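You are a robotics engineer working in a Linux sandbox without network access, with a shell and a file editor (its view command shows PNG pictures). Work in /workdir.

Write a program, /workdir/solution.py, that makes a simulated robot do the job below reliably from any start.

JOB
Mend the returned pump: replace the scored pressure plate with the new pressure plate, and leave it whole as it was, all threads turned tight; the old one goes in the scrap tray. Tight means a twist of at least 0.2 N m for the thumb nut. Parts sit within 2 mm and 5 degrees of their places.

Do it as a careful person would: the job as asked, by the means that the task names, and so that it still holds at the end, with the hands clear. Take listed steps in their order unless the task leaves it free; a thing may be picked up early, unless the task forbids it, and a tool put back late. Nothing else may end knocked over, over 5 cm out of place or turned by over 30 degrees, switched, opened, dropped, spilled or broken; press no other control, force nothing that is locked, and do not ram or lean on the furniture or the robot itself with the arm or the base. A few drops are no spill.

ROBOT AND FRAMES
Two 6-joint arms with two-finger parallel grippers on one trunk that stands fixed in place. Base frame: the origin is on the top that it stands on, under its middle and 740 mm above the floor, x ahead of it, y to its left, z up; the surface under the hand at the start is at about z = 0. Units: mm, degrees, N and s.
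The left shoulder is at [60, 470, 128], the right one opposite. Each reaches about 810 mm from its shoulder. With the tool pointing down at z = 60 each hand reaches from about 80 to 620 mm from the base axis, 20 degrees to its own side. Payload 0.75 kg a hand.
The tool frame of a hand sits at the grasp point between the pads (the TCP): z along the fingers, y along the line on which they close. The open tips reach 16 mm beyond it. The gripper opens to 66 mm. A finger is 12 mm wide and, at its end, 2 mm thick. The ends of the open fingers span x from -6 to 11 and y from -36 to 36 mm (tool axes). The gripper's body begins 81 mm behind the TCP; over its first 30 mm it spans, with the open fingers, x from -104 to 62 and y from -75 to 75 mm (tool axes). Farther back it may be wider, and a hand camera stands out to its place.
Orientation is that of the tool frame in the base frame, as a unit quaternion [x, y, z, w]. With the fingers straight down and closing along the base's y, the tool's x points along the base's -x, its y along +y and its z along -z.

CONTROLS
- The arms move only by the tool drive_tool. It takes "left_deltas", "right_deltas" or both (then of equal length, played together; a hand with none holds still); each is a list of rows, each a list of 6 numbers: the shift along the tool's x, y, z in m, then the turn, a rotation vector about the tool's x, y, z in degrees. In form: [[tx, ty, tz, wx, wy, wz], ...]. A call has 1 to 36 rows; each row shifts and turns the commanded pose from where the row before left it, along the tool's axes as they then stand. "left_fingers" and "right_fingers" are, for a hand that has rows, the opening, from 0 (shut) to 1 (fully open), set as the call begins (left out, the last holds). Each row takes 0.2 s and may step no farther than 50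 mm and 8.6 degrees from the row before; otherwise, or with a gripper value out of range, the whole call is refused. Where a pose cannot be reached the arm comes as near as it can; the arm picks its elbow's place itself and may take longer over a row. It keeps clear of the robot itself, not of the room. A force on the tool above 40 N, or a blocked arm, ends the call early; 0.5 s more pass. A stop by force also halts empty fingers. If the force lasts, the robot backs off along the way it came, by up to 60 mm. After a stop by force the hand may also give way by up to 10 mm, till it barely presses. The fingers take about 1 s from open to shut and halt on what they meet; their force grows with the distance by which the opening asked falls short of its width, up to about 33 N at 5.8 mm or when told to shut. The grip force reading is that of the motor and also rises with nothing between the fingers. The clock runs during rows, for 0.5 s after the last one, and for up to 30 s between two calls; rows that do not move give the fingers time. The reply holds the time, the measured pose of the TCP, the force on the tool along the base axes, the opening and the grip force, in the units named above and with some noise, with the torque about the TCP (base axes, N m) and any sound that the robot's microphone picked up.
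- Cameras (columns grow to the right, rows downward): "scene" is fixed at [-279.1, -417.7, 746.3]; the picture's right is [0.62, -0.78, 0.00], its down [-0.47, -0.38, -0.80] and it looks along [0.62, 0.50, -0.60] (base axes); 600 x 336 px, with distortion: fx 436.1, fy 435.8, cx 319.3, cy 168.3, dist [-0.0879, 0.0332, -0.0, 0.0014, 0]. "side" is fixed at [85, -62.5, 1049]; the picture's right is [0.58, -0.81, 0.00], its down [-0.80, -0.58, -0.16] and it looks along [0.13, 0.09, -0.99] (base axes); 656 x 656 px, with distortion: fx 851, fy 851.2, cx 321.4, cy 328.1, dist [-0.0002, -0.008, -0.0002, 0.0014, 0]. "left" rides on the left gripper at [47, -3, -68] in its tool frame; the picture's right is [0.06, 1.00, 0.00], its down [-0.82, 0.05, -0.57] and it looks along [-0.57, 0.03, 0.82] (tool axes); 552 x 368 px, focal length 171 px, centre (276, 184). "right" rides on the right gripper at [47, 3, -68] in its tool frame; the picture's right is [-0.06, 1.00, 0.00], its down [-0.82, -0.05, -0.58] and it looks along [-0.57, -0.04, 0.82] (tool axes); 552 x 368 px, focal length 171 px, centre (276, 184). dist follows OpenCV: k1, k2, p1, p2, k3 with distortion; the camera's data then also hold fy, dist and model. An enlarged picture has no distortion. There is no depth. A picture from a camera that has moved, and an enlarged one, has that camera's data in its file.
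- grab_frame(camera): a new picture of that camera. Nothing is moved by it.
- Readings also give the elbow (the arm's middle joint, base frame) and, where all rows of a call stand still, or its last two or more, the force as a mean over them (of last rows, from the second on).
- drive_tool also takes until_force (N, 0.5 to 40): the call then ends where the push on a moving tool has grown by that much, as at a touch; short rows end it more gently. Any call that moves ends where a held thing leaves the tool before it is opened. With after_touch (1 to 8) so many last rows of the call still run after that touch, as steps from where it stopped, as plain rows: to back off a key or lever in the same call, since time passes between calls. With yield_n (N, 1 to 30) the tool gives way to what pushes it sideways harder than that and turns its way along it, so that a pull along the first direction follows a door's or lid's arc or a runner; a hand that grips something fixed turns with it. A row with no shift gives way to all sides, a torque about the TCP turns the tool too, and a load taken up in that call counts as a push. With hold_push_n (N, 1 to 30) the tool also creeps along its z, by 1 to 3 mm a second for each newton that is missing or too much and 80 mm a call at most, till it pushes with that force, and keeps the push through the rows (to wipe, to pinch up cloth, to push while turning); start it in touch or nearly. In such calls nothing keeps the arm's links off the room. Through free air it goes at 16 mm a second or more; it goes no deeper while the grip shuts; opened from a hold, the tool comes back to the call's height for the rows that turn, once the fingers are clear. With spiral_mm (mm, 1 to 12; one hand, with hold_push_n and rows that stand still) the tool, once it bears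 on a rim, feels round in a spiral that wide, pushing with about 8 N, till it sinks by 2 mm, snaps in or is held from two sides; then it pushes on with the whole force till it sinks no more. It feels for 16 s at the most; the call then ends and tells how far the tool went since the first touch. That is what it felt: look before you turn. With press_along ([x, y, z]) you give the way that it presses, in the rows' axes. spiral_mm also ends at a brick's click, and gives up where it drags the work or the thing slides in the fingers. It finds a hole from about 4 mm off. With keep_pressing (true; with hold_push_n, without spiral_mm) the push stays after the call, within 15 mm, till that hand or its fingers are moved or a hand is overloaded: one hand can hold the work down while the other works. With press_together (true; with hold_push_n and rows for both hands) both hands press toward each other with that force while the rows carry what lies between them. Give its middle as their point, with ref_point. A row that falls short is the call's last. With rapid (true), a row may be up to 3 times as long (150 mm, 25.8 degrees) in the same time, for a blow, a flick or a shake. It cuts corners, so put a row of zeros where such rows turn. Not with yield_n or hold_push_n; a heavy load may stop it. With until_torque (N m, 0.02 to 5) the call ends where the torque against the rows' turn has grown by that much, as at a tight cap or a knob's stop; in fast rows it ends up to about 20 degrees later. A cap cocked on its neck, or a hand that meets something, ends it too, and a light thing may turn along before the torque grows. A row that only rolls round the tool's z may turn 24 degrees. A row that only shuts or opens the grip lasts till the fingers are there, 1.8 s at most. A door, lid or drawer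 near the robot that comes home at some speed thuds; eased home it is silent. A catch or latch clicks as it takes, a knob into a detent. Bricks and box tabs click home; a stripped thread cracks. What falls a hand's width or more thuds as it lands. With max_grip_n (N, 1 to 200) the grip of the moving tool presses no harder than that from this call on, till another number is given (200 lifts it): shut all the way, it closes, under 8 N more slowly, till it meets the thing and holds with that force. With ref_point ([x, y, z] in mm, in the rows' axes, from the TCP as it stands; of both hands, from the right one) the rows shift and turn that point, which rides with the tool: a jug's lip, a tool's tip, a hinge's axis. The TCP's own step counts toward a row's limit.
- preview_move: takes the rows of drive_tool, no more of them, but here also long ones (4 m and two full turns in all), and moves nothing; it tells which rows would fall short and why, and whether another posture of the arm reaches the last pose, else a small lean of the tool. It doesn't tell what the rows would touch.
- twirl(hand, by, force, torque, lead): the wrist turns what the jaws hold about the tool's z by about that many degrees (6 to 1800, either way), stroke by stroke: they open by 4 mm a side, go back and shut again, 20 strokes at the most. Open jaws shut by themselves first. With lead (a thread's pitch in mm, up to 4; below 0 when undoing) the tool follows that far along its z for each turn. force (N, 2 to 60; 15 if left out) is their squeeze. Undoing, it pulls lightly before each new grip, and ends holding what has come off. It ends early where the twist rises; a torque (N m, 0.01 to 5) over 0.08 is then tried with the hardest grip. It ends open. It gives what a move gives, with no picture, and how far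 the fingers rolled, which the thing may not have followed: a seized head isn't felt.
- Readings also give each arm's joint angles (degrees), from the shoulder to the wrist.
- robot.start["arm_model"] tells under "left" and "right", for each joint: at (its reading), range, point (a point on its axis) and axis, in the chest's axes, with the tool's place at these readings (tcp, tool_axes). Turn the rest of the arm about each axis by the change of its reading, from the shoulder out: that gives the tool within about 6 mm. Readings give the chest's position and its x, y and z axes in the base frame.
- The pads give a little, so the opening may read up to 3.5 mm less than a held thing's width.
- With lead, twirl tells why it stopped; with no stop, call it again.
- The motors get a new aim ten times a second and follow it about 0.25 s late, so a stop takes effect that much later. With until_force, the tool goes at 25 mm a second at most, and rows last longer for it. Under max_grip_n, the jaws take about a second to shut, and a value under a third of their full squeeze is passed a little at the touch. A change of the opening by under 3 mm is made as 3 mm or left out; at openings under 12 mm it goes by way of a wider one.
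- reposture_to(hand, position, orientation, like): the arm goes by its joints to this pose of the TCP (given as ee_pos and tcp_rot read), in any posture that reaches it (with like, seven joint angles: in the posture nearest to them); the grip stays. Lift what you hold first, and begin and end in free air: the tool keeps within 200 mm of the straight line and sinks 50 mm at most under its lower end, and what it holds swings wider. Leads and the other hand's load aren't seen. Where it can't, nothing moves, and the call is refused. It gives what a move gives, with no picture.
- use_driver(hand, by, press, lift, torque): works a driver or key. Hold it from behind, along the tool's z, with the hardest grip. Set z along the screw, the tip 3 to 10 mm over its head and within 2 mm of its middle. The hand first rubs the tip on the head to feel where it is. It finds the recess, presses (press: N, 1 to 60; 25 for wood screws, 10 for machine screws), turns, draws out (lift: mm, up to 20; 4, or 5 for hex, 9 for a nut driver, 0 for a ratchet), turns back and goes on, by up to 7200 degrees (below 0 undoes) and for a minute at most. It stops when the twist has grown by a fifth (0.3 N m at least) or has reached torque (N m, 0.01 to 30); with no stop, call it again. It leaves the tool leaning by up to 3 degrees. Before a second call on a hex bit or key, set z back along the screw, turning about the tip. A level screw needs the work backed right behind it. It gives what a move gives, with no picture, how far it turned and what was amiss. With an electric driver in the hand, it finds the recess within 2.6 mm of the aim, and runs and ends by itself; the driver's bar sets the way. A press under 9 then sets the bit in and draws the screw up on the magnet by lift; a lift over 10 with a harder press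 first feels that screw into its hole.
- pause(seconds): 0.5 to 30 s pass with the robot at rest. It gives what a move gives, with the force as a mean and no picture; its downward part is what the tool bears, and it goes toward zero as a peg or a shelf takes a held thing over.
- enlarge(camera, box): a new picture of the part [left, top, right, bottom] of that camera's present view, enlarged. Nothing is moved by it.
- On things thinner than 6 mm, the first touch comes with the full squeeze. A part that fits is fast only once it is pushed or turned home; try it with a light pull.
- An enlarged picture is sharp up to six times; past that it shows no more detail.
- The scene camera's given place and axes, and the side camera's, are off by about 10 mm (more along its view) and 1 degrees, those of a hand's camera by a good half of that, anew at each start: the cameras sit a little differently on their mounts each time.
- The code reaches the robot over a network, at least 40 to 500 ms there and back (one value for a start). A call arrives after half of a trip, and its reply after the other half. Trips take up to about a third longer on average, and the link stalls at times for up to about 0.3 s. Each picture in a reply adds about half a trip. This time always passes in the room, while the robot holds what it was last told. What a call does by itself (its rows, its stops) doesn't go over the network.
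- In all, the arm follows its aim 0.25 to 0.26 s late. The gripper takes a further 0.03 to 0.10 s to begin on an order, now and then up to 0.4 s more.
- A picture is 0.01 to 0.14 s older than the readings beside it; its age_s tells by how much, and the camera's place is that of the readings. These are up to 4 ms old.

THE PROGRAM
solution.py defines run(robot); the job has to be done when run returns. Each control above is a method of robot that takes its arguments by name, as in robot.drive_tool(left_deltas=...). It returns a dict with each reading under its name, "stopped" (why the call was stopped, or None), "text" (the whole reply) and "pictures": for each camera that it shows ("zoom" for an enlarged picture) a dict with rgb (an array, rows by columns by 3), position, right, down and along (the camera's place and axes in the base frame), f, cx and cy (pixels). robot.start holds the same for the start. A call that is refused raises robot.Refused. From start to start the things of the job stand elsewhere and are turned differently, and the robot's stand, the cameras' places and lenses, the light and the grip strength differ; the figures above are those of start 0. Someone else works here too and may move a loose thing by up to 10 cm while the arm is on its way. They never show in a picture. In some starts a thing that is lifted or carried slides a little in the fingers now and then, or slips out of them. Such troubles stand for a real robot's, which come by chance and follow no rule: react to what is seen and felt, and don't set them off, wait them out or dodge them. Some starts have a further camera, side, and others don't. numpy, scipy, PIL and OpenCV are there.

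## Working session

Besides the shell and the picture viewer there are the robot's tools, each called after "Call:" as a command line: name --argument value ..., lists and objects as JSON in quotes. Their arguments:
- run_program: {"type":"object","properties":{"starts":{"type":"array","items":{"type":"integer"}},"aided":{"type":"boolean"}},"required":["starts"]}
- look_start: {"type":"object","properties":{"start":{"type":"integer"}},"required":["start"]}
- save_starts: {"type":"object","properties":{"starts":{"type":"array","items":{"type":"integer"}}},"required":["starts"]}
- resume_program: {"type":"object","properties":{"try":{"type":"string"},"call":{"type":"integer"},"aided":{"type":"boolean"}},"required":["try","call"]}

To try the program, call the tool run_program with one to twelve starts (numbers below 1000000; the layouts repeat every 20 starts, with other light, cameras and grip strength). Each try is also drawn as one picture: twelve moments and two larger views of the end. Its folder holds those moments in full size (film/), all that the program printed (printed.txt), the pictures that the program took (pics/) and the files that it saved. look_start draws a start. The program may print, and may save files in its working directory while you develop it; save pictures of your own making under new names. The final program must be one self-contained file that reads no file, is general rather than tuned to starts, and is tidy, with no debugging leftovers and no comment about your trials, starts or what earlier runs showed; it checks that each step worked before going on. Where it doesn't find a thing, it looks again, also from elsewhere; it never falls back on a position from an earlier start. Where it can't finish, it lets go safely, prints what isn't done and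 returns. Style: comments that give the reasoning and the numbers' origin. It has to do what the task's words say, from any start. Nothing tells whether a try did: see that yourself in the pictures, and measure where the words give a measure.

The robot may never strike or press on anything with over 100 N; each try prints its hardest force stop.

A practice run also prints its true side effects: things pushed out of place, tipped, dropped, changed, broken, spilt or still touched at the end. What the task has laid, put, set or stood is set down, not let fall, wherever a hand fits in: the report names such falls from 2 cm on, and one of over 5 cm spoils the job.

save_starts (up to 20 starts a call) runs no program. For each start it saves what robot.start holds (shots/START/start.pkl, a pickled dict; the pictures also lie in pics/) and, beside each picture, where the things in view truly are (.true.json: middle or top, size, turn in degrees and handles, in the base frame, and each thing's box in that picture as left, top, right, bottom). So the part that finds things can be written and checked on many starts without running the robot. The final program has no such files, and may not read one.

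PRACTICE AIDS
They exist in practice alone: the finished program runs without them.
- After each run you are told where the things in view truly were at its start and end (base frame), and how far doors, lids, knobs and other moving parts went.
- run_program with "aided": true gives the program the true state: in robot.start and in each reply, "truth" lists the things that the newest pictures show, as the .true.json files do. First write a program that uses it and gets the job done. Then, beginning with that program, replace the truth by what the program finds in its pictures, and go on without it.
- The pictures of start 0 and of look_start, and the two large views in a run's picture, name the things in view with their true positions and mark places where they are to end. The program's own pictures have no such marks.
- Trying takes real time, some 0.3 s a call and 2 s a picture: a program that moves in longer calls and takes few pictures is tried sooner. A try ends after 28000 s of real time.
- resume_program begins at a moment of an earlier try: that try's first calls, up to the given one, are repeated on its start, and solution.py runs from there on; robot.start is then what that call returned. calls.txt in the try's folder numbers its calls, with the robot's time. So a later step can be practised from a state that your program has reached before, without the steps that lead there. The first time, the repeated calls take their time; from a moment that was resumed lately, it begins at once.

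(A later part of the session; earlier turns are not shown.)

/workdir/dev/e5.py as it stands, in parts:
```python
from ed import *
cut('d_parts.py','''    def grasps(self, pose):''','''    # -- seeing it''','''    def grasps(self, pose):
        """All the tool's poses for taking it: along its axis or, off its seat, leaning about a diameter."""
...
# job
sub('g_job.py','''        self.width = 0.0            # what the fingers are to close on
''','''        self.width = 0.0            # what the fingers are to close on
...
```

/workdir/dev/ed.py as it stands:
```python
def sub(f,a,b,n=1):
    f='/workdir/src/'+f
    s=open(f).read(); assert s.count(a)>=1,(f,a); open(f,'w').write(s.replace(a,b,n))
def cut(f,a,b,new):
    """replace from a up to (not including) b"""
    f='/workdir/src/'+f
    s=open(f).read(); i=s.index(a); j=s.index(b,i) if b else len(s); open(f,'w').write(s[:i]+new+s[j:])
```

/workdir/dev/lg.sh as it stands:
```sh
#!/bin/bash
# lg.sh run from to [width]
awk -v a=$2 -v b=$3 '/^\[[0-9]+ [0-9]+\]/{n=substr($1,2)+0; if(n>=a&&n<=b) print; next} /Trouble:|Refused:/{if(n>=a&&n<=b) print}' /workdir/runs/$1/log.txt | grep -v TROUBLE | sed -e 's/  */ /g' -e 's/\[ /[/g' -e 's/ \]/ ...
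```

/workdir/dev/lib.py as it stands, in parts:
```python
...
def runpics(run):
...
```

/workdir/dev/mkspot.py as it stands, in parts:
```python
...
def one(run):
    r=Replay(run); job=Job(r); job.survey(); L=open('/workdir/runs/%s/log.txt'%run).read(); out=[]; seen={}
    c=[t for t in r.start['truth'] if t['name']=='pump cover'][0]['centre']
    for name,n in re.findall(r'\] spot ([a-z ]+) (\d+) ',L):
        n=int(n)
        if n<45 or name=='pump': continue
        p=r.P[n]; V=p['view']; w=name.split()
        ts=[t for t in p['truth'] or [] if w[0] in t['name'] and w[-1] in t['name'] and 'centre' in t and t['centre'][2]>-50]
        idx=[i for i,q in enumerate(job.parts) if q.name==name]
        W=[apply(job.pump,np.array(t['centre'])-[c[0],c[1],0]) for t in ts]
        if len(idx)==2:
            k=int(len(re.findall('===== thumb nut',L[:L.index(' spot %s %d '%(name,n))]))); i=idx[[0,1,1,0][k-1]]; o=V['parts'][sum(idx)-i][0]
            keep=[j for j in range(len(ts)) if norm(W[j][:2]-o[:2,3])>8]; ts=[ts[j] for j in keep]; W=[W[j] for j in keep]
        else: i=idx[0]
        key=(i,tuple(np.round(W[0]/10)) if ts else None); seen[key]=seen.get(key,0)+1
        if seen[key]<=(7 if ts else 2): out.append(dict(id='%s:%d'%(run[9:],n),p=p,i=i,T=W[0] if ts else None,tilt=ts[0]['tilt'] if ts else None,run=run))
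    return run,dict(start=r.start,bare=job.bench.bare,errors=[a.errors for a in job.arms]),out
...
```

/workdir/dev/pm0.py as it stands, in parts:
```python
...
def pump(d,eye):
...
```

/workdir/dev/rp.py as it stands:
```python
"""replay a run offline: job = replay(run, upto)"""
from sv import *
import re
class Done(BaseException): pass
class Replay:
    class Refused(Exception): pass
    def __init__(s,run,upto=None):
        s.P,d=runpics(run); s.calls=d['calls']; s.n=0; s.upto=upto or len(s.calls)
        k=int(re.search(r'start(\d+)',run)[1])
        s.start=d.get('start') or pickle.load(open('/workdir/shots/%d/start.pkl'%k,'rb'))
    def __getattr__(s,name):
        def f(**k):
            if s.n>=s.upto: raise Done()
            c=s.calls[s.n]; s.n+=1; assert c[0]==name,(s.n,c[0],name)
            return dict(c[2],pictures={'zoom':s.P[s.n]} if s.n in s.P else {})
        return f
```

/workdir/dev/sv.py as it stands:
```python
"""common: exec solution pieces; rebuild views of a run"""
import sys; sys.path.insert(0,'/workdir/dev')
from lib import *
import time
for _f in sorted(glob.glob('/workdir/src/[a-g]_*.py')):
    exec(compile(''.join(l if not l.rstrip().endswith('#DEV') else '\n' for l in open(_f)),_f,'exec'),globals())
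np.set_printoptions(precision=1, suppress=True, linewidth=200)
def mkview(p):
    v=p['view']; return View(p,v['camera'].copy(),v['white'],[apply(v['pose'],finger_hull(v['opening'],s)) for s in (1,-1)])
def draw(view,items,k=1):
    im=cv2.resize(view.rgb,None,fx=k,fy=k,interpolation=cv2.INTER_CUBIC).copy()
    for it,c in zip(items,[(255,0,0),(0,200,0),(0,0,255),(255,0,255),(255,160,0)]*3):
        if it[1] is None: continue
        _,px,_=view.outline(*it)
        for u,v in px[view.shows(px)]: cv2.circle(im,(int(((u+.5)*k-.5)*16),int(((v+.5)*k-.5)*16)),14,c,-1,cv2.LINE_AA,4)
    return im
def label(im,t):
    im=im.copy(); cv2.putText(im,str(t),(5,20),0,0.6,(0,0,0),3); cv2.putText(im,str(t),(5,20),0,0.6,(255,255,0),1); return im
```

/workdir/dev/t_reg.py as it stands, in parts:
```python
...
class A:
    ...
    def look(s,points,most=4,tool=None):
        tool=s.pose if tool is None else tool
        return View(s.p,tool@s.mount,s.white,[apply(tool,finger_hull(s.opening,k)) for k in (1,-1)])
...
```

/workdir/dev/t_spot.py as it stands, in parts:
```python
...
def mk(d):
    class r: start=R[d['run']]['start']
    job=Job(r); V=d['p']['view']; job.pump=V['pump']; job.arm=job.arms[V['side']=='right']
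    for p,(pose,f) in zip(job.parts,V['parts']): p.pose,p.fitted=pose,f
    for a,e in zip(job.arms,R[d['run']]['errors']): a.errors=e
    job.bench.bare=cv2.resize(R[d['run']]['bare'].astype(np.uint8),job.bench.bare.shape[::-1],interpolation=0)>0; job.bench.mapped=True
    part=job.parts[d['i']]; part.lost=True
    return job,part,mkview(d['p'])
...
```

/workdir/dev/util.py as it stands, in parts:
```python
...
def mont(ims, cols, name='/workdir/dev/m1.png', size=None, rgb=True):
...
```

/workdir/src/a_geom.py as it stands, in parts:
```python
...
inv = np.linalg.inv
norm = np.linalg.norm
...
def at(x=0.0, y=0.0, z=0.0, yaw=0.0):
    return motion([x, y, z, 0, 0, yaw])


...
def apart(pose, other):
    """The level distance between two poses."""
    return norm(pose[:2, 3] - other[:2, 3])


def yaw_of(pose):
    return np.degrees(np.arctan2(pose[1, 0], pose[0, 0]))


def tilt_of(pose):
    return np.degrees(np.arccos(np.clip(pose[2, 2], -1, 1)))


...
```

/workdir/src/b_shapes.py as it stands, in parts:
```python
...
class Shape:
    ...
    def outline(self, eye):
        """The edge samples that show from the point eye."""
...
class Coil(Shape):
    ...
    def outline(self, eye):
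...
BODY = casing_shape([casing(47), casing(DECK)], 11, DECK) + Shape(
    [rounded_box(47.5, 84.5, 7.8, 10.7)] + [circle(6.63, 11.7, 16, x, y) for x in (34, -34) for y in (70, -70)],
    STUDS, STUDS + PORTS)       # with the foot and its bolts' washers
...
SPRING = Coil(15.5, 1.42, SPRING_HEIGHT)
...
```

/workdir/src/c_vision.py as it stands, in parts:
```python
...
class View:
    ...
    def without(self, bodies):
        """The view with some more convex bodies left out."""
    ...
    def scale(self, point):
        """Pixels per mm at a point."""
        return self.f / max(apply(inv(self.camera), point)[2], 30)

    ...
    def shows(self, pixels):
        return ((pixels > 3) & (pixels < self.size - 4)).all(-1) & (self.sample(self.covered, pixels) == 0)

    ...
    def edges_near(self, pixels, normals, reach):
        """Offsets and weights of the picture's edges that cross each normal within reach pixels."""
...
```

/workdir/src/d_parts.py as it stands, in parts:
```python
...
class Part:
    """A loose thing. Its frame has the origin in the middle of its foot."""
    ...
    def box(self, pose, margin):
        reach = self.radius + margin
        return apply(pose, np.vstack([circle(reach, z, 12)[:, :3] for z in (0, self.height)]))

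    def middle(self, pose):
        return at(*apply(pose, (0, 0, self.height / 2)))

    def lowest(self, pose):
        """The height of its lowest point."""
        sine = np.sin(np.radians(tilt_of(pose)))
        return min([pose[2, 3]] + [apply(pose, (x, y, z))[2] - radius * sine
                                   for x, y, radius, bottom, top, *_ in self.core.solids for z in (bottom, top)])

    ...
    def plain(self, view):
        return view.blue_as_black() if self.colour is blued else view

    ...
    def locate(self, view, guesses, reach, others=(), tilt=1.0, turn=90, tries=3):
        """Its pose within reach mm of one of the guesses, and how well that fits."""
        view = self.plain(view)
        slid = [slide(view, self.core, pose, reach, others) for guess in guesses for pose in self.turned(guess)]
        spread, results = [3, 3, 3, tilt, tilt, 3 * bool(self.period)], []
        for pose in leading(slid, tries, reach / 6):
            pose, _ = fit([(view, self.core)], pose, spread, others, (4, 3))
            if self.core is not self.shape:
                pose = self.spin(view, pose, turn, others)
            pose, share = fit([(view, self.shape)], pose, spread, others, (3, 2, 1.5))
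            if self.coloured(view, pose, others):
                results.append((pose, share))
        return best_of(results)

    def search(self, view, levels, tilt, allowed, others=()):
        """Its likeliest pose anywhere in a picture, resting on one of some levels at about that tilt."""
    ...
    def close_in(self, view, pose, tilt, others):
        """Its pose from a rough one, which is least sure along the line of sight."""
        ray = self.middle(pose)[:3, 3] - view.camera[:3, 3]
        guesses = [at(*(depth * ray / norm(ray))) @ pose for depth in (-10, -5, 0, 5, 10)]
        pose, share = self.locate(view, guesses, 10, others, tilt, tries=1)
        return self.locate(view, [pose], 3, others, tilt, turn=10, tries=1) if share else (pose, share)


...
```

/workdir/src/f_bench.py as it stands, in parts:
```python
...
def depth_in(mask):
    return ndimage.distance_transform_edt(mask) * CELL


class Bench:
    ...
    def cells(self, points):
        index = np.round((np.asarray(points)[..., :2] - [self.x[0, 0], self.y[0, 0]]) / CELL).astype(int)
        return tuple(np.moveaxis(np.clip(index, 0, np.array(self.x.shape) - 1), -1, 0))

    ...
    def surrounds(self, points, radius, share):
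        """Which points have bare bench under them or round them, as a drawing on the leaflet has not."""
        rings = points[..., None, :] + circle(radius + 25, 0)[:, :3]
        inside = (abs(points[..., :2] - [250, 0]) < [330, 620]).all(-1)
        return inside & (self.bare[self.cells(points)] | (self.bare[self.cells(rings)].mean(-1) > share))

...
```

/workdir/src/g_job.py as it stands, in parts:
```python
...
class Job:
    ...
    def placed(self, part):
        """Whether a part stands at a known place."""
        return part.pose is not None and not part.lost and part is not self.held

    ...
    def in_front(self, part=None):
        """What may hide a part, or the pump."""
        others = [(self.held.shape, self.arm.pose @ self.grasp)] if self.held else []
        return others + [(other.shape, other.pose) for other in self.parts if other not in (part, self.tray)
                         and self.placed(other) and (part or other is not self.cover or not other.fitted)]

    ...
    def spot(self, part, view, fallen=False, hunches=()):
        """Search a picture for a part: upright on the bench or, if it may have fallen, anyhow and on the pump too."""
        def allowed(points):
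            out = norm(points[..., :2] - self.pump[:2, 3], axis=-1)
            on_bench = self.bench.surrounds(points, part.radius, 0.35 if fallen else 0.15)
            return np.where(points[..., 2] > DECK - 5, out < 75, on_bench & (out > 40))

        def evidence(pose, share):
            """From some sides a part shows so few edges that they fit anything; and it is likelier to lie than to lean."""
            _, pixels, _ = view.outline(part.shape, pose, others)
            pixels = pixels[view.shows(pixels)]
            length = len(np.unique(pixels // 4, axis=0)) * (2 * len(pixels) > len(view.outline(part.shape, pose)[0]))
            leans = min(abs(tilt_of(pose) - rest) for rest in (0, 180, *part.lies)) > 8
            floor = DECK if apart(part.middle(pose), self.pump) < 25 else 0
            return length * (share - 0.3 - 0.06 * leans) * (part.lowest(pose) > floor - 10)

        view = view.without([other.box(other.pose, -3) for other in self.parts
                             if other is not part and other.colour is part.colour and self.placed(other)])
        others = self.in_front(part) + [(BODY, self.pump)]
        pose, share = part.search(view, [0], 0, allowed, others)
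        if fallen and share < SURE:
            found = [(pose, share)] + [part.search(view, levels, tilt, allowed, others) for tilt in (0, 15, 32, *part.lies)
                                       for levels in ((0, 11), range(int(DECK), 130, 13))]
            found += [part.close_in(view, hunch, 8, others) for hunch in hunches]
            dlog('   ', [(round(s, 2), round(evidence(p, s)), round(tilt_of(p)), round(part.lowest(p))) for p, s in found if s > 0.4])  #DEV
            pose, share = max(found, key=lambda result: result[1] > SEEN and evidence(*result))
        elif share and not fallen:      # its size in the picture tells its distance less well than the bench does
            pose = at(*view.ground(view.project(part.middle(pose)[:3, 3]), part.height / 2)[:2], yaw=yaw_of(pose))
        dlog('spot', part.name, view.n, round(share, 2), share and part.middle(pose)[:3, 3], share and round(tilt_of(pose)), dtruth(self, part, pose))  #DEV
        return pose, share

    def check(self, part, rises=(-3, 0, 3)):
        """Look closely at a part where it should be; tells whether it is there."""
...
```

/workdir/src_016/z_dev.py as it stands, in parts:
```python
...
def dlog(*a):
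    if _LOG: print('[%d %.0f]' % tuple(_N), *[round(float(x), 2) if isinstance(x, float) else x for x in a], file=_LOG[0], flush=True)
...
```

```bash
cd /workdir/dev; python3 sm.py 017 | cut -c1-170
```

```text
017_start39 calls 906 unsettled 0 torque [0.29, 0.29]
017_start40 calls 982 unsettled 0 torque [0.26, 0.37]
  90 thumb nut bench: ['heard: thud']
  90 thumb nut bench: stopped in row 36 (left hand): the held thing left the tool
  301 new plate pump: check new plate 0.0 [0, 0, 0, 0, 0, 0] 
  744 thumb nut pump: check thumb nut 0.45 [-0.1, 0.3, 0.1, 0.3, -0.6, 0.3] z8 y-176 t180
017_start41 calls 915 unsettled 0 torque [0.33, 0.32]
  323 new plate pump: check new plate 0.0 [0, 0, 0, 0, 0, 0] 
017_start42 calls 454 unsettled 0 torque []
  169 thumb nut bench: measure thumb nut 0.85 [-0.4, -0.1, 2.1, 0.4, 0.7, -0.2] z141 y47 t1
  313 new plate pump: check new plate 0.0 [0, 0, 0, 0, 0, 0] 
  384 plate spring pump: the plate spring keeps turning in the fingers
  397 plate spring pump: the plate spring keeps turning in the fingers
  413 plate spring pump: the plate spring keeps turning in the fingers
  426 plate spring pump: the plate spring keeps turning in the fingers
  442 plate spring pump: the plate spring keeps turning in the fingers
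  442 plate spring pump: the plate spring keeps turning in the fingers
017_start43 calls 963 unsettled 0 torque [0.25, 0.22, 0.41]
  168 thumb nut bench: measure thumb nut 0.84 [-0.3, 0.0, 2.1, -0.1, 1.9, -1.6] z139 y41 t2
017_start44 calls 921 unsettled 0 torque [0.28, 0.27]
  282 scored plate tray: check scored plate 0.0 [0, 0, 0, 0, 0, 0] 
017_start46 calls 906 unsettled 1 torque [0.32, 0.3]
  90 thumb nut bench: measure thumb nut 0.85 [0.2, 0.2, 2.2, -0.2, 1.0, 5.8] z142 y53 t1
  321 plate spring pump: check plate spring 0.0 [0, 0, 0, 0, 0, 0] 
  698 thumb nut pump: measure thumb nut 0.83 [-0.1, 0.0, -3.2, 0.1, 2.5, 0.0] z135 y49 t2
017_start47 calls 906 unsettled 1 torque [0.36, 0.28]
017_start48 calls 283 unsettled 0 torque []
  192 cover bench: stopped in row 11 (left hand): the held thing left the tool
  205 cover bench: check cover 0.49 [10.1, 1.9, 11.0, -0.6, -25.9, 5.8] z97 y-10 t52
  209 cover bench: check cover 0.25 [14.9, -6.0, 9.6, 3.8, 14.7, 1.4] z97 y-10 t52
017_start49 calls 952 unsettled 1 torque [0.32, 0.19, 0.32]
  151 thumb nut bench: ['heard: thud']
  151 thumb nut bench: stopped in row 16 (left hand): the held thing left the tool
  411 cover pump: check cover 0.13 [21.5, -13.7, -1.6, 1.5, 1.2, 86.4] z31 y79 t0
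017_start50 calls 887 unsettled 1 torque [0.31, 0.32]
  172 thumb nut bench: measure thumb nut 0.82 [0.2, 0.0, -3.1, 0.0, -0.2, 2.2] z26 y-59 t0
  283 scored plate tray: check scrap tray 0.35 [32.8, -19.1, -1.3, 0.6, 1.2, 98.0] z14 y-90 t0
  302 new plate pump: check new plate 0.0 [0, 0, 0, 0, 0, 0] 
017_start51 calls 972 unsettled 0 torque [0.17, 0.36, 0.19, 0.34]
```

```bash
cd /workdir/dev; ./lg.sh 017_start42 358 400 190; echo; ./lg.sh 017_start48 186 230 200
```

```text
359 settle 1.5 True 2 [2 -1.5 -8.4] -> [-0.3 -0.7 0.6 -0.2 0.1 0.]
361 check plate spring 361 0.72 [0.2 0.5 0.2 0.1 -0.1 -0.] T:[-0.2 0.6 0.6] z7 y-88 t0
362 settle 0.7 True 1 [0.1 -0.3 -1.3] -> [0.1 -0.3 0.2 0 0 0.]
365 measure plate spring 365 0.68 32.3 [-0.1 1.6 -0.3 0.3 0.3 -0.] [-0.7 0.1 18.1 0.2 -0.1 150.] T:[-0.2 -0.1 0.2] z26 y-88 t0
365 travel left [297.3 79.4 128.5] 58 level 170
367 sight 0.75 367 [0.1 -0.5 0 0.2 0.3 0.1]
368 measure plate spring 368 0.63 32.3 [-0.6 -0.1 1.1 0.6 0.2 60.] [-0.1 0 17 0.2 0.5 90.] T:[0 -0.2 1.9] z118 y-89 t1
368 travel left [297.4 80 127.4] 58 level 170
370 sight 0.78 370 [0.1 -0.1 -0.1 0 -0.1 -0.1]
371 measure plate spring 371 0.67 32.3 [-0.5 0 0.7 0.1 0.6 15.] [0.4 0 16.3 0.6 1 74.9] T:[0.3 -1.2 2.3] z116 y-90 t1
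376 settle 1.5 True 5 [0.6 -1.8 -9.8] -> [0.4 -0.4 1 -0.2 -0.2 0.1]
377 sight 0.73 377 [-0.6 0.7 -0.5 -0.1 -0.3 0.]
378 measure plate spring 378 0.66 32.3 [1 0 -1.6 -0.9 -0.5 -75.] [-0.6 0.1 17.9 0.4 0.3 150.] T:[-0.3 0.7 0.4] z105 y-105 t0
378 travel left [297.3 79.5 128.3] 58 level 170
380 sight 0.75 380 [0.7 -0.4 0.5 0.1 0.3 0.]
381 measure plate spring 381 0.63 32.3 [-0.2 -0.1 0.5 0.3 -0.2 45.] [-0.4 0 17.5 0.1 0.3 105.] T:[0.1 -0.5 1.] z120 y-89 t1
381 travel left [297.4 79.7 127.9] 73 level 170
383 sight 0.77 383 [-0.3 -0.2 -0.1 -0.1 0 -0.]
384 measure plate spring 384 0.67 32.3 [0.2 0 -0.5 -0.4 0.1 -45.] [-0.6 0 18 0.3 0 150.] T:[0.5 0 0.2] z117 y-75 t1
<run_path>.Trouble: the plate spring keeps turning in the fingers
385 travel left [297.3 79.5 128.4] 58 level 170
387 sight 0.75 387 [0.2 0 0.3 0 0.1 0.1]
388 measure plate spring 388 0.63 32.3 [-0.1 0 0.4 0.5 -0.2 45.] [-0.5 0 17.6 -0.1 0.3 105.] T:[0.1 -0.5 1.] z119 y-89 t1
388 travel left [297.4 79.6 128.] 73 level 170
390 sight 0.75 390 [0.1 0.1 -0.2 -0.1 -0.1 -0.]
391 measure plate spring 391 0.67 32.3 [0.1 0.1 -0.4 -0.2 0.4 -45.] [-0.6 0.1 18 0.3 0.4 150.] T:[0.5 -0.3 -0.1] z118 y-75 t2
391 travel left [297.3 79.5 128.4] 58 level 170
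393 sight 0.77 393 [0 -0.1 0 0 0.1 -0.]
394 measure plate spring 394 0.64 32.3 [-0.3 -0.1 0.6 0.3 -0.1 45.] [-0.3 0 17.4 0.1 0.6 105.] T:[0.1 -0.7 0.6] z117 y-89 t1
394 travel left [297.4 79.7 127.8] 73 level 170
396 sight 0.76 396 [-0.2 0.2 0 0 -0.1 -0.1]
397 measure plate spring 397 0.68 32.3 [0.3 0.1 -0.6 -0.4 0 -45.] [-0.7 0.1 18 0.2 0.2 150.] T:[-0.3 0.6 0.7] z117 y-74 t1
<run_path>.Trouble: the plate spring keeps turning in the fingers
398 travel left [297.3 79.5 128.4] 58 level 170
400 sight 0.75 400 [0.2 -0.1 0.1 0.1 0.2 0.2]

187 check cover 187 0.79 [-0.3 0 0 0 0.3 0.1] T:[-0.2 0 -0.1] z97 y-90 t0
188 settle 0.7 True 1 [-0.1 -0.4 -1.6] -> [0.2 0.6 0.3 0.1 0 -0.4]
191 measure cover 191 0.84 39.2 [0.6 -0.7 -0.4 0 -0.6 0.] [-1.2 0.1 59.8 0 -0.5 0.3] T:[-0.3 0.1 -0.1] z148 y-90 t1
191 park cover [285 365 0 0 0 -0.3] 0 -21.29
191 travel left [284.3 365 81.8] 0 level 210
192 >> drive_tool {} stopped in row 11 (left hand): the held thing left the tool; the commanded pose is now the measured one []
<run_path>.Trouble: stopped in row 11 (left hand): the held thing left the tool; the commanded pose is now the measured one
195 travel left [295.1 275.4 236.2] 0 level 10
197 [(0.62, 26, 89, 3)]
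197 spot cover 197 0.62 [528.8 217.4 41.4] 89 T:[278.4 -4.3 -55.6] z97 y-10 t52
197 travel left [528.8 217.4 221.4] 180 level 10
200 [(0.62, 52, 92, -7)]
200 spot cover 200 0.62 [533.9 210.8 31.] 92 T:[283.6 -10.8 -66.] z97 y-10 t52
201 travel left [515.6 252 77.9] 71 level 260
205 check cover 205 0.49 [10.1 1.9 11 -0.6 -25.9 5.8] T:[290.5 -8.2 -52.6] z97 y-10 t52
206 travel left [517.6 247.9 94.] -106 level 210
209 check cover 209 0.25 [14.9 -6 9.6 3.8 14.7 1.4] T:[305.3 -14 -42.1] z97 y-10 t52
210 travel left [536.5 183.1 236.2] 0 level 260
213 [(0.76, 50, 84, 2)]
213 spot cover 213 0.76 [496.7 257.2 43.4] 84 T:[245.8 35 -53.6] z97 y-10 t52
213 travel left [496.7 257.2 183.4] -150 level 230
216 []
216 spot cover 216 0.23 [546 301.5 32.8] 0 T:[294.5 80 -64.2] z97 y-10 t52
217 travel left [536.5 183.1 236.2] 90 level 280
220 [(0.46, 0, 94, -12)]
220 spot cover 220 0.29 [551.1 273.5 24.1] 4 T:[300 52.1 -72.9] z97 y-10 t52
221 travel left [536.5 183.1 236.2] -90 level 280
224 [(0.57, 7, 87, -2)]
224 spot cover 224 0.57 [449.8 -267.2 37.7] 87 T:[206.2 -490.1 -59.3] z97 y-10 t52
224 travel left [230 430 280.] 0 level 10
225 travel right [449.8 -267.2 157.7] 60 level 10
227 [(0.4, 0, 90, -10)]
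227 spot cover 227 0.17 [458.4 -148.3 19.6] 1 T:[213.2 -371 -77.4] z97 y-10 t52
227 travel right [230 -430 280.] 0 level 10
229 travel left [536.5 183.1 236.2] 180 level 260
```

```bash
cd /workdir/dev; python3 mkspot.py spot17.pkl 017_start48 017_start49; SP=spot17.pkl python3 - <<'EOF'
from t_spot import *
print([d['id'] for d in D])
P,d=runpics('017_start48')
mont([label(P[n]['rgb'],n) for n in (197,200,213,220,236,244) if n in P]+[label(P[n]['rgb'],n) for n in sorted(P) if 230<n<256 and n not in (236,244)][:3],3)
EOF
./lg.sh 017_start48 231 283 120 | grep spot
```

```text
11
['48:197', '48:200', '48:213', '48:216', '48:220', '48:224', '48:227', '49:156', '49:160', '49:414', '49:416']
232 spot cover 232 0.54 [477.8 -160.2 35.7] 100 T:[232.8 -382.6 -61.3] z97 y-10 t52
236 spot cover 236 0.15 [459.7 -132.2 19.3] 2 T:[214.3 -354.9 -77.7] z97 y-10 t52
240 spot cover 240 0.37 [509.8 185.1 24.1] 2 T:[259.9 -36.9 -72.9] z97 y-10 t52
243 spot cover 243 0.53 [314.6 125.3 148.2] 41 T:[65.6 -99.4 51.2] z97 y-10 t52
246 spot cover 246 0.22 [238.3 251.3 30.6] 2 T:[-12.5 25.4 -66.4] z97 y-10 t52
250 spot cover 250 0.32 [475.9 67.5 39.3] 3 T:[227.6 -155 -57.7] z97 y-10 t52
254 spot cover 254 0.7 [456.6 -520.1 50.9] 38 T:[216.6 -742.8 -46.1] z97 y-10 t52
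256 spot cover 256 0 0 0 
259 spot cover 259 0.67 [318.1 -518.7 52.] 38 T:[78.1 -743.3 -45.] z97 y-10 t52
261 spot cover 261 0.18 [385.8 -552.2 41.9] 2 T:[146.3 -775.9 -55.1] z97 y-10 t52
264 spot cover 264 0.3 [488.3 -17.9 33.7] 2 T:[241.3 -240.1 -63.3] z97 y-10 t52
268 spot cover 268 0.23 [470.3 -161.7 35.4] 6 T:[225.2 -384.2 -61.6] z97 y-10 t52
271 spot cover 271 0.2 [316.9 -565.9 23.3] 1 T:[77.5 -790.6 -73.7] z97 y-10 t52
275 spot cover 275 0.37 [483.7 78.5 26.5] 4 T:[235.3 -143.9 -70.5] z97 y-10 t52
278 spot cover 278 0.49 [459.1 314.9 46.1] 43 T:[207.4 92.2 -50.9] z97 y-10 t52
280 spot cover 280 0.38 [532.8 272.8 34.5] 2 T:[281.7 51.1 -62.5] z97 y-10 t52
```

View /workdir/dev/m1.png

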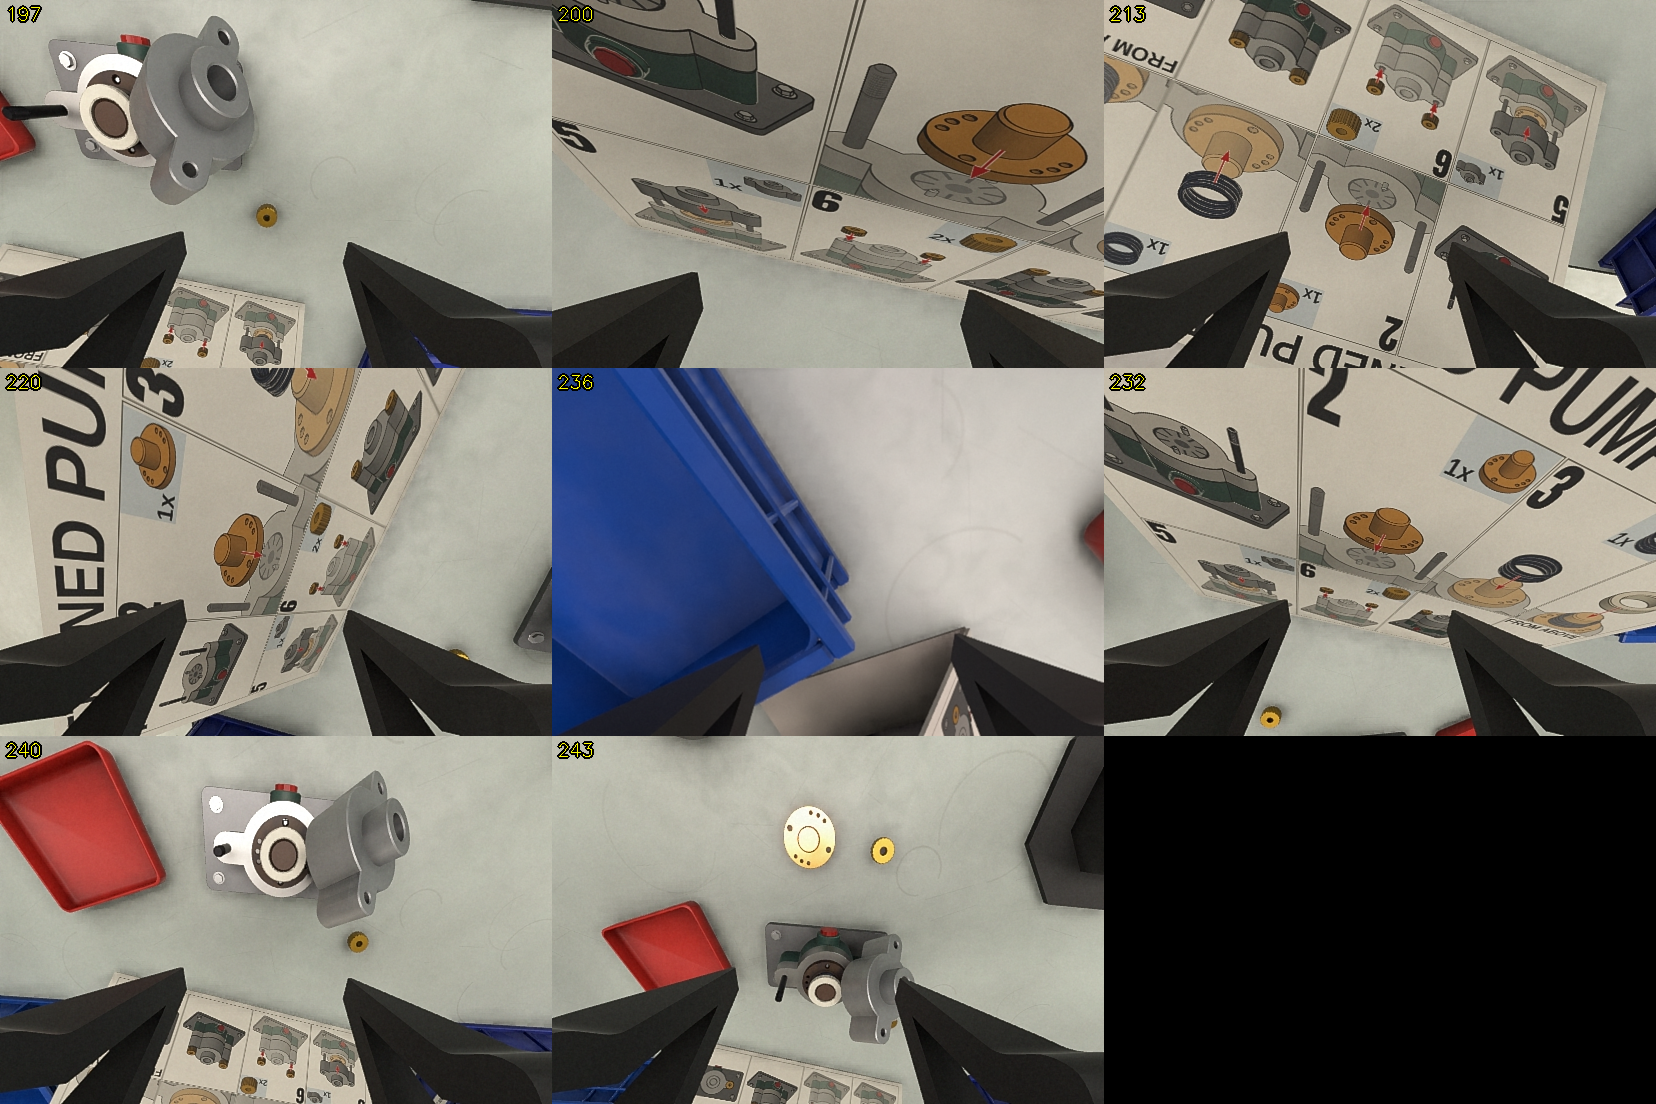

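```bash
cd /workdir/dev; cat > e6.py <<'EOF'
from ed import *
sub('d_parts.py','''                results.append((pose, share))
''','''                # Where a coil's wire ends is hard to tell, and of no matter.
                results.append((pose @ at(yaw=-yaw_of(inv(guesses[0]) @ pose) * (self.shape is SPRING)), share))
''')
cut('g_job.py','''        def allowed(points):''','''        def evidence(''','''        def on_bench(points):
            clear = norm(points[..., :2] - self.pump[:2, 3], axis=-1) > 40
            return clear & self.bench.surrounds(points, part.radius, 0.35 if fallen else 0.15)

        def at_pump(points):
            return norm(points[..., :2] - self.pump[:2, 3], axis=-1) < 65 + part.radius / 2

''')
sub('g_job.py','''part.search(view, [0], 0, allowed, others)''','''part.search(view, [0], 0, on_bench, others)''')
cut('g_job.py','''            found = [(pose, share)] + [part.search''','''            dlog('   ', [''','''            found = [(pose, share)] + [part.close_in(view, hunch, 8, others) for hunch in hunches]
            found += [part.search(view, (0, 11), tilt, on_bench, others) for tilt in (0, 15, 32, *part.lies)]
            found += [part.search(view, range(21, 130, 15), tilt, at_pump, others) for tilt in (0, 15, 32, 50, 70, *part.lies)]
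            dfound(found)  #DEV
''')
EOF
python3 e6.py; echo 'def dfound(f): pass' >> ../src/z_dev.py; cd ..; ./mk.sh; cd dev
sed -i 's/if seen\[key\]<=(7 if ts else 2)/if seen[key]<=(int(os.environ.get("K",7)) if ts else 2)/' mkspot.py; K=30 python3 mkspot.py spot17.pkl 017
cat > t_cand.py <<'EOF'
from t_spot import *
import sv
_ci=Part.close_in; C=[]
def ci(s,view,pose,tilt,others):
    r=_ci(s,view,pose,tilt,others)
    if r[1]>0.4: C.append(r)
    return r
Part.close_in=ci
def one(d):
    job,part,v=mk(d); C.clear(); sv.SURE=2; t=time.time(); job.spot(part,v,True); return d['id'],(list(C),time.time()-t)
if __name__=='__main__':
    O=dict(Pool(2).map(one,D,1)); pickle.dump(O,open(sys.argv[1],'wb')); print(len(O),np.mean([o[1] for o in O.values()]),max(o[1] for o in O.values()))
EOF
SP=spot17.pkl timeout 560 python3 t_cand.py cand17.pkl
```

```text
42
42 14.335585071927024 38.89690804481506
```

```bash
cd /workdir/dev; nohup python3 t_cand.py cand16.pkl > cand16.txt 2>&1 &
cd /workdir/dev; cat > t_score.py <<'EOF'
from t_spot import *
import t_spot
def feats(job,part,v,pose):
    others=job.in_front(part)+[(BODY,job.pump)]
    _,px,nm=v.outline(part.shape,pose,others); k=v.shows(px); px,nm=px[k],nm[k]
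    if len(px)<5: return None
    off,w=v.edges_near(px,nm,1.5); m=((w>0)*np.exp(-.5*(off/.7)**2)).max(1)
    mid=part.middle(pose)[:3,3]; cell=max(3,part.radius/12*v.scale(mid))
    _,ix,cnt=np.unique(px//cell,axis=0,return_inverse=True,return_counts=True); wt=1/cnt[ix.ravel()]
    M=(nm.T*(wt*m))@nm; A=(nm.T*wt)@nm
    ev=np.linalg.eigvalsh(M)
    return dict(ws=(wt*m).sum()/wt.sum(),cells=wt.sum(),L=len(np.unique(px//4,axis=0)),iso=ev[0]/ev[1],weak=ev[0],vis=len(px)/len(v.outline(part.shape,pose)[0]),
        db=depth_in(~job.bench.bare)[job.bench.cells(mid)],low=part.lowest(pose),out=apart(part.middle(pose),job.pump),tilt=tilt_of(pose),dist=norm(mid-v.camera[:3,3]))
rows=[]
for sp,cp in zip(sys.argv[1::2],sys.argv[2::2]):
    t_spot.R,DD=pickle.load(open(sp,'rb')); O=pickle.load(open(cp,'rb'))
    for d in DD:
        job,part,v=mk(d); v=part.plain(v.without([o.box(o.pose,-3) for o in job.parts if o is not part and o.colour is part.colour and job.placed(o)]))
        for pose,share in O[d['id']][0]:
            f=feats(job,part,v,pose)
            if not f: continue
            e=norm(part.middle(pose)[:3,3]-d['T']) if d['T'] is not None else 999; dt=0
            if d['T'] is not None:
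                dt=abs(f['tilt']-d['tilt'])
                if part.period!=180: dt=min(dt,abs(180-f['tilt']-d['tilt']))
            rows.append(dict(f,id=d['id'],name=part.name,share=share,e=e,dt=dt))
pickle.dump(rows,open('rows.pkl','wb'))
EOF
python3 t_score.py spot17.pkl cand17.pkl; python3 - <<'EOF'
import pickle
for r in pickle.load(open('rows.pkl','rb')):
    if r['id'].startswith('48') and r['share']>.5: print(r['id'],' '.join('%s %.2f'%(k,r[k]) for k in ('share','ws','iso','vis')),' '.join('%s %d'%(k,r[k]) for k in ('cells','weak','db','low','tilt','e','dt')))
EOF
```

```text
48:197 share 0.54 ws 0.36 iso 0.33 vis 0.83 cells 58 weak 5 db 0 low -25 tilt 85 e 83 dt 33
48:197 share 0.62 ws 0.48 iso 0.32 vis 0.94 cells 86 weak 10 db 57 low 2 tilt 88 e 283 dt 36
48:197 share 0.78 ws 0.79 iso 0.61 vis 0.98 cells 164 weak 49 db 0 low 47 tilt 51 e 0 dt 0
48:197 share 0.78 ws 0.79 iso 0.61 vis 0.98 cells 164 weak 49 db 0 low 47 tilt 51 e 0 dt 0
48:213 share 0.76 ws 0.61 iso 0.07 vis 0.84 cells 63 weak 2 db 15 low 2 tilt 83 e 253 dt 31
48:224 share 0.57 ws 0.30 iso 0.01 vis 0.71 cells 36 weak 0 db 0 low -2 tilt 86 e 534 dt 34
48:232 share 0.54 ws 0.43 iso 0.07 vis 0.87 cells 85 weak 2 db 10 low -3 tilt 99 e 452 dt 47
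48:232 share 0.53 ws 0.28 iso 0.07 vis 0.84 cells 82 weak 1 db 5 low -7 tilt 97 e 533 dt 45
48:240 share 0.81 ws 0.82 iso 0.46 vis 0.98 cells 142 weak 37 db 0 low 46 tilt 51 e 1 dt 0
48:240 share 0.81 ws 0.83 iso 0.48 vis 0.98 cells 145 weak 38 db 0 low 47 tilt 51 e 1 dt 0
48:243 share 0.52 ws 0.52 iso 0.44 vis 0.59 cells 89 weak 14 db 65 low -6 tilt 1 e 363 dt 50
48:243 share 0.57 ws 0.35 iso 0.09 vis 1.00 cells 96 weak 2 db 0 low 86 tilt 40 e 135 dt 11
48:243 share 0.57 ws 0.36 iso 0.11 vis 1.00 cells 99 weak 3 db 0 low 84 tilt 40 e 136 dt 11
48:246 share 0.73 ws 0.76 iso 0.40 vis 0.99 cells 140 weak 30 db 0 low 49 tilt 51 e 1 dt 0
48:250 share 0.82 ws 0.83 iso 0.66 vis 0.98 cells 168 weak 55 db 0 low 49 tilt 52 e 1 dt 0
48:254 share 0.70 ws 0.53 iso 0.15 vis 0.70 cells 81 weak 5 db 0 low 3 tilt 37 e 775 dt 14
48:259 share 0.67 ws 0.44 iso 0.03 vis 0.61 cells 76 weak 0 db 0 low 4 tilt 38 e 748 dt 13
48:259 share 0.53 ws 0.42 iso 0.11 vis 0.73 cells 66 weak 2 db 0 low 44 tilt 60 e 128 dt 8
48:259 share 0.56 ws 0.42 iso 0.04 vis 0.62 cells 68 weak 1 db 0 low 26 tilt 72 e 136 dt 20
48:259 share 0.51 ws 0.38 iso 0.15 vis 0.52 cells 60 weak 3 db 0 low 8 tilt 90 e 132 dt 38
48:271 share 0.51 ws 0.27 iso 0.02 vis 1.00 cells 98 weak 0 db 0 low -15 tilt 50 e 604 dt 1
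48:278 share 0.75 ws 0.76 iso 0.77 vis 0.93 cells 163 weak 53 db 0 low 46 tilt 51 e 1 dt 0
48:278 share 0.75 ws 0.76 iso 0.77 vis 0.93 cells 164 weak 53 db 0 low 46 tilt 51 e 1 dt 0
```

```bash
cd /workdir/dev; for i in $(seq 56); do [ -s cand16.txt ] && break; sleep 10; done; cat cand16.txt
```

```text
(no output)
```

```bash
cd /workdir/dev; for r in 43 51 49; do echo start $r; grep -h "\] tighten" ../runs/017_start$r/log.txt | awk '{n=substr($1,2); if(n-p>12) printf "\n%s fr %.2f: ", n,$6; p=n; printf "%.0f ", $7*100}'; echo; done; ./lg.sh 017_start40 740 747
```

```text
start 43

541 fr 0.02: 13 18 17 15 18 15 7 7 6 14 16 15 16 18 23 25 22 24 23 25 22 23 
763 fr 0.02: 20 18 12 14 14 17 11 13 9 13 18 18 12 14 20 15 14 16 18 22 21 20 
903 fr 0.02: 7 6 10 19 17 20 18 27 41 
start 51

523 fr 0.02: 12 19 13 17 17 18 13 6 6 7 10 14 14 17 17 16 12 12 15 15 16 17 
663 fr 0.02: 12 6 7 17 25 25 29 36 
808 fr 0.02: 19 17 15 18 16 15 12 9 7 12 12 18 18 16 12 19 10 14 15 17 16 19 
930 fr 0.02: 13 7 11 17 21 25 34 
start 49

575 fr 0.02: 13 10 9 15 18 14 17 18 21 25 27 27 32 
749 fr 0.02: 12 13 14 16 15 14 20 19 23 20 23 22 19 21 18 17 15 13 4 9 13 19 
895 fr 0.02: 19 11 15 6 6 15 18 26 28 32 
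741 check thumb nut 741 0.55 [-0.1 -1 0.6 0.2 -0.2 -0.3] T:[-1.1 -1.1 0.2] z8 y-176 t180
742 settle 1.5 True 1 [0.5 5.4 -7.1] -> [0.9 -0.1 0.4 0.2 0.1 -0.1]
744 check thumb nut 744 0.45 [-0.1 0.3 0.1 0.3 -0.6 0.3] T:[-1.1 -0.7 0.2] z8 y-176 t180
745 settle 0.7 True 1 [1 0.3 -1.9] -> [0.1 0.4 0.6 0.3 -0.4 -0.4]
```

```bash
cd /workdir/dev; cat cand16.txt; cat > v_chk.py <<'EOF'
from t_reg import *
ims=[]
for a in sys.argv[1:]:
    run,n,name=a.split(':'); n=int(n); P,d=runpics(run)
    class r: start=d['start']
    job=Job(r); V=P[n]['view']; job.arm=A(P[n]); job.pump=V['pump']; job.grasp=V['grasp']; job.held=None if V['held'] is None else job.parts[V['held']]
    for p,(pose,f) in zip(job.parts,V['parts']): p.pose,p.fitted=pose,f
    part=min([p for p in job.parts if name in p.name],key=lambda p:apart(p.pose,V['pose'])); SH.clear(); job.check(part)
    ims.append(label(draw(job.arm.look(0),[(part.shape,part.pose)]),'%d %.2f'%(n,max(SH))))
mont(ims,3)
EOF
python3 v_chk.py 017_start40:741:nut 017_start40:744:nut; ./lg.sh 017_start40 90 112 | grep "check\|meas\|spot"; ./lg.sh 017_start40 746 800 | grep "meas\|park" | head -5
```

```text
138 8.952656932499098 41.26079535484314
90 >> drive_tool {} stopped in row 36 (left hand): the held thing left the tool; the commanded pose is now the measured one ['heard: thud']
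<run_path>.Trouble: stopped in row 36 (left hand): the held thing left the tool; the commanded pose is now the measured one
95 spot thumb nut 95 0.7 [296.6 225.6 6.3] 1 T:[0.4 1.5 -1.7] z8 y-91 t180
97 spot thumb nut 97 0.66 [295.7 223.6 7.2] 1 T:[-0.6 -0.5 -0.8] z8 y-91 t180
100 check thumb nut 100 0.76 [-0.4 -0.4 0 -0.3 0.3 0.] T:[-0.9 -0.8 -0.9] z8 y-91 t180
103 check thumb nut 103 0.78 [0.5 -0.6 0.2 -0.2 -0.3 -0.1] T:[-0.5 -1.4 -0.7] z8 y-91 t180
108 measure thumb nut 108 0.81 25 [0.2 0 -0.3 0.2 -0.1 0.] [-0.3 0 18.6 -1.2 0.3 179.5] T:[-0.7 -0.9 -0.8] z26 y-92 t180
110 measure thumb nut 110 0.78 25 [0.1 0 -0.2 0.1 0.2 -0.1] [-0.4 0 18.8 -0.9 0.4 179.6] T:[0 -1 -1.8] z33 y-172 t180
748 measure thumb nut 748 0.52 24.6 [-0.4 -0.1 0.5 0 0.3 -0.3] [-1.9 0 5.6 -154.4 -45.8 52.9] T:[-1.4 -1.6 0.8] z28 y-176 t180
748 park thumb nut [303.9 311.7 15.7 108.9 26.1 -60.2] 104 -141.95
750 measure thumb nut 750 0.56 24.6 [0 0 0 0 0 -0.] [-1.9 0 5.5 -154.4 -45.9 53.] T:[-0.6 0 1.1] z34 y174 t102
769 measure thumb nut 769 0.75 24.2 [0.3 0 0.1 0.4 -0.1 0.1] [-3.6 0.1 17.2 -63 -21.5 129.1] T:[0.3 -0.3 -0.3] z33 y149 t90
769 park thumb nut [300.9 306.7 2.2 14.8 2.9 -80.8] 14 -202.59
```

View /workdir/dev/m1.png

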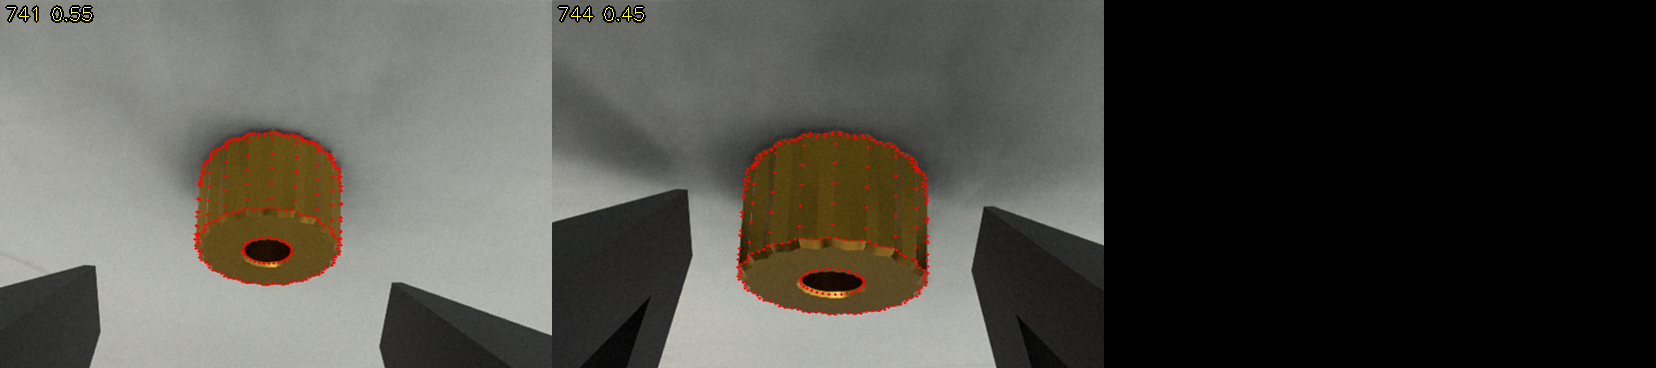

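```bash
cd /workdir/dev; python3 t_score.py spot17.pkl cand17.pkl spot.pkl cand16.pkl; cat > t_rows.py <<'EOF'
import pickle,numpy as np,collections
R=pickle.load(open('rows.pkl','rb'))
R=[r for r in R if r['vis']>.5 and r['low']>(66 if r['out']<25 else 0)-10 and r['share']>.45]
for name in sorted({r['name'] for r in R}):
    T=collections.defaultdict(list); F=[]
    for r in R:
        if r['name']!=name: continue
        if r['e']<12 and r['dt']<12: T[r['id']].append(r)
        elif r['e']>40: F.append(r)
    T=[max(v,key=lambda r:r['ws']) for v in T.values()]
    print(name,'true',len(T),' '.join('%s %s'%(k,np.percentile([r[k] for r in T],[0,10,50]).round(2)) for k in ('share','ws','weak','iso','db')),'dbmax',max(r['db'] for r in T))
    F=[r for r in F if r['ws']>.45 and r['iso']>.15]
    print('   false',[(r['id'],round(r['ws'],2),round(r['weak']),round(r['iso'],2),round(r['e']),round(r['tilt']),round(r['db'])) for r in sorted(F,key=lambda r:-r['ws'])[:7]].__repr__().replace('np.float64',''))
EOF
python3 t_rows.py
```

```text
backing ring true 17 share [0.52 0.53 0.68] ws [0.51 0.53 0.66] weak [29.47 32.64 39.47] iso [0.61 0.66 0.8 ] db [0. 0. 0.] dbmax 0.0
   false [('32:628', (0.62), 19, (0.8), 81, 33, 0), ('34:276', (0.58), 20, (0.79), 64, 33, 0), ('32:271', (0.58), 17, (0.68), 81, 3, 0), ('32:628', (0.54), 20, (0.82), 78, 34, 0), ('34:622', (0.47), 13, (0.87), 178, 12, 0), ('34:622', (0.47), 11, (0.7), 181, 1, 0), ('34:622', (0.47), 11, (0.7), 181, 1, 0)]
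cover true 12 share [0.57 0.62 0.72] ws [0.61 0.62 0.72] weak [16.43 30.65 40.84] iso [0.39 0.4  0.64] db [0. 0. 0.] dbmax 20.0
   false [('48:243', (0.52), 14, (0.44), 364, 2, 65), ('48:243', (0.52), 15, (0.44), 353, 3, 62), ('48:197', (0.48), 10, (0.32), 284, 89, 57)]
new plate true 18 share [0.56 0.65 0.78] ws [0.65 0.68 0.8 ] weak [35.09 39.59 72.22] iso [0.58 0.6  0.83] db [0. 0. 0.] dbmax 0.0
   false [('30:350', (0.72), 9, (0.3), 999, 131, 0), ('30:342', (0.49), 8, (0.16), 999, 132, 0)]
plate spring true 14 share [0.81 0.84 0.9 ] ws [0.61 0.71 0.89] weak [15.74 20.64 38.48] iso [0.47 0.63 0.87] db [0. 0. 0.] dbmax 0.0
   false []
scored plate true 13 share [0.68 0.69 0.74] ws [0.69 0.7  0.76] weak [48.08 59.38 65.04] iso [0.74 0.8  0.88] db [0. 0. 0.] dbmax 0.0
   false [('30:290', (0.78), 69, (0.86), 999, 1, 0), ('30:290', (0.78), 69, (0.86), 999, 1, 0), ('30:290', (0.78), 69, (0.86), 999, 1, 0), ('30:290', (0.78), 69, (0.86), 999, 1, 0), ('30:290', (0.78), 69, (0.86), 999, 1, 0), ('30:290', (0.78), 69, (0.86), 999, 1, 0)]
scrap tray true 1 share [0.72 0.72 0.72] ws [0.74 0.74 0.74] weak [21.17 21.17 21.17] iso [0.83 0.83 0.83] db [0. 0. 0.] dbmax 0.0
   false []
thumb nut true 45 share [0.54 0.61 0.66] ws [0.57 0.63 0.69] weak [13.73 16.08 26.69] iso [0.39 0.53 0.85] db [0. 0. 0.] dbmax 0.0
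   false []
```

```bash
cd /workdir/dev; python3 - <<'EOF'
from t_spot import *
O=pickle.load(open('cand16.pkl','rb')); ims=[]
for k in ('32:628','34:276','32:271'):
    d=[d for d in D if d['id']==k][0]; job,part,v=mk(d)
    c=[p for p,s in sorted(O[k][0],key=lambda r:-r[1]) if norm(part.middle(p)[:3,3]-d['T'])>40 and s>.5][:3]
    ims.append(label(draw(v,[(part.shape,p) for p in c]),k))
mont(ims,3)
EOF
```

```text
(no output)
```

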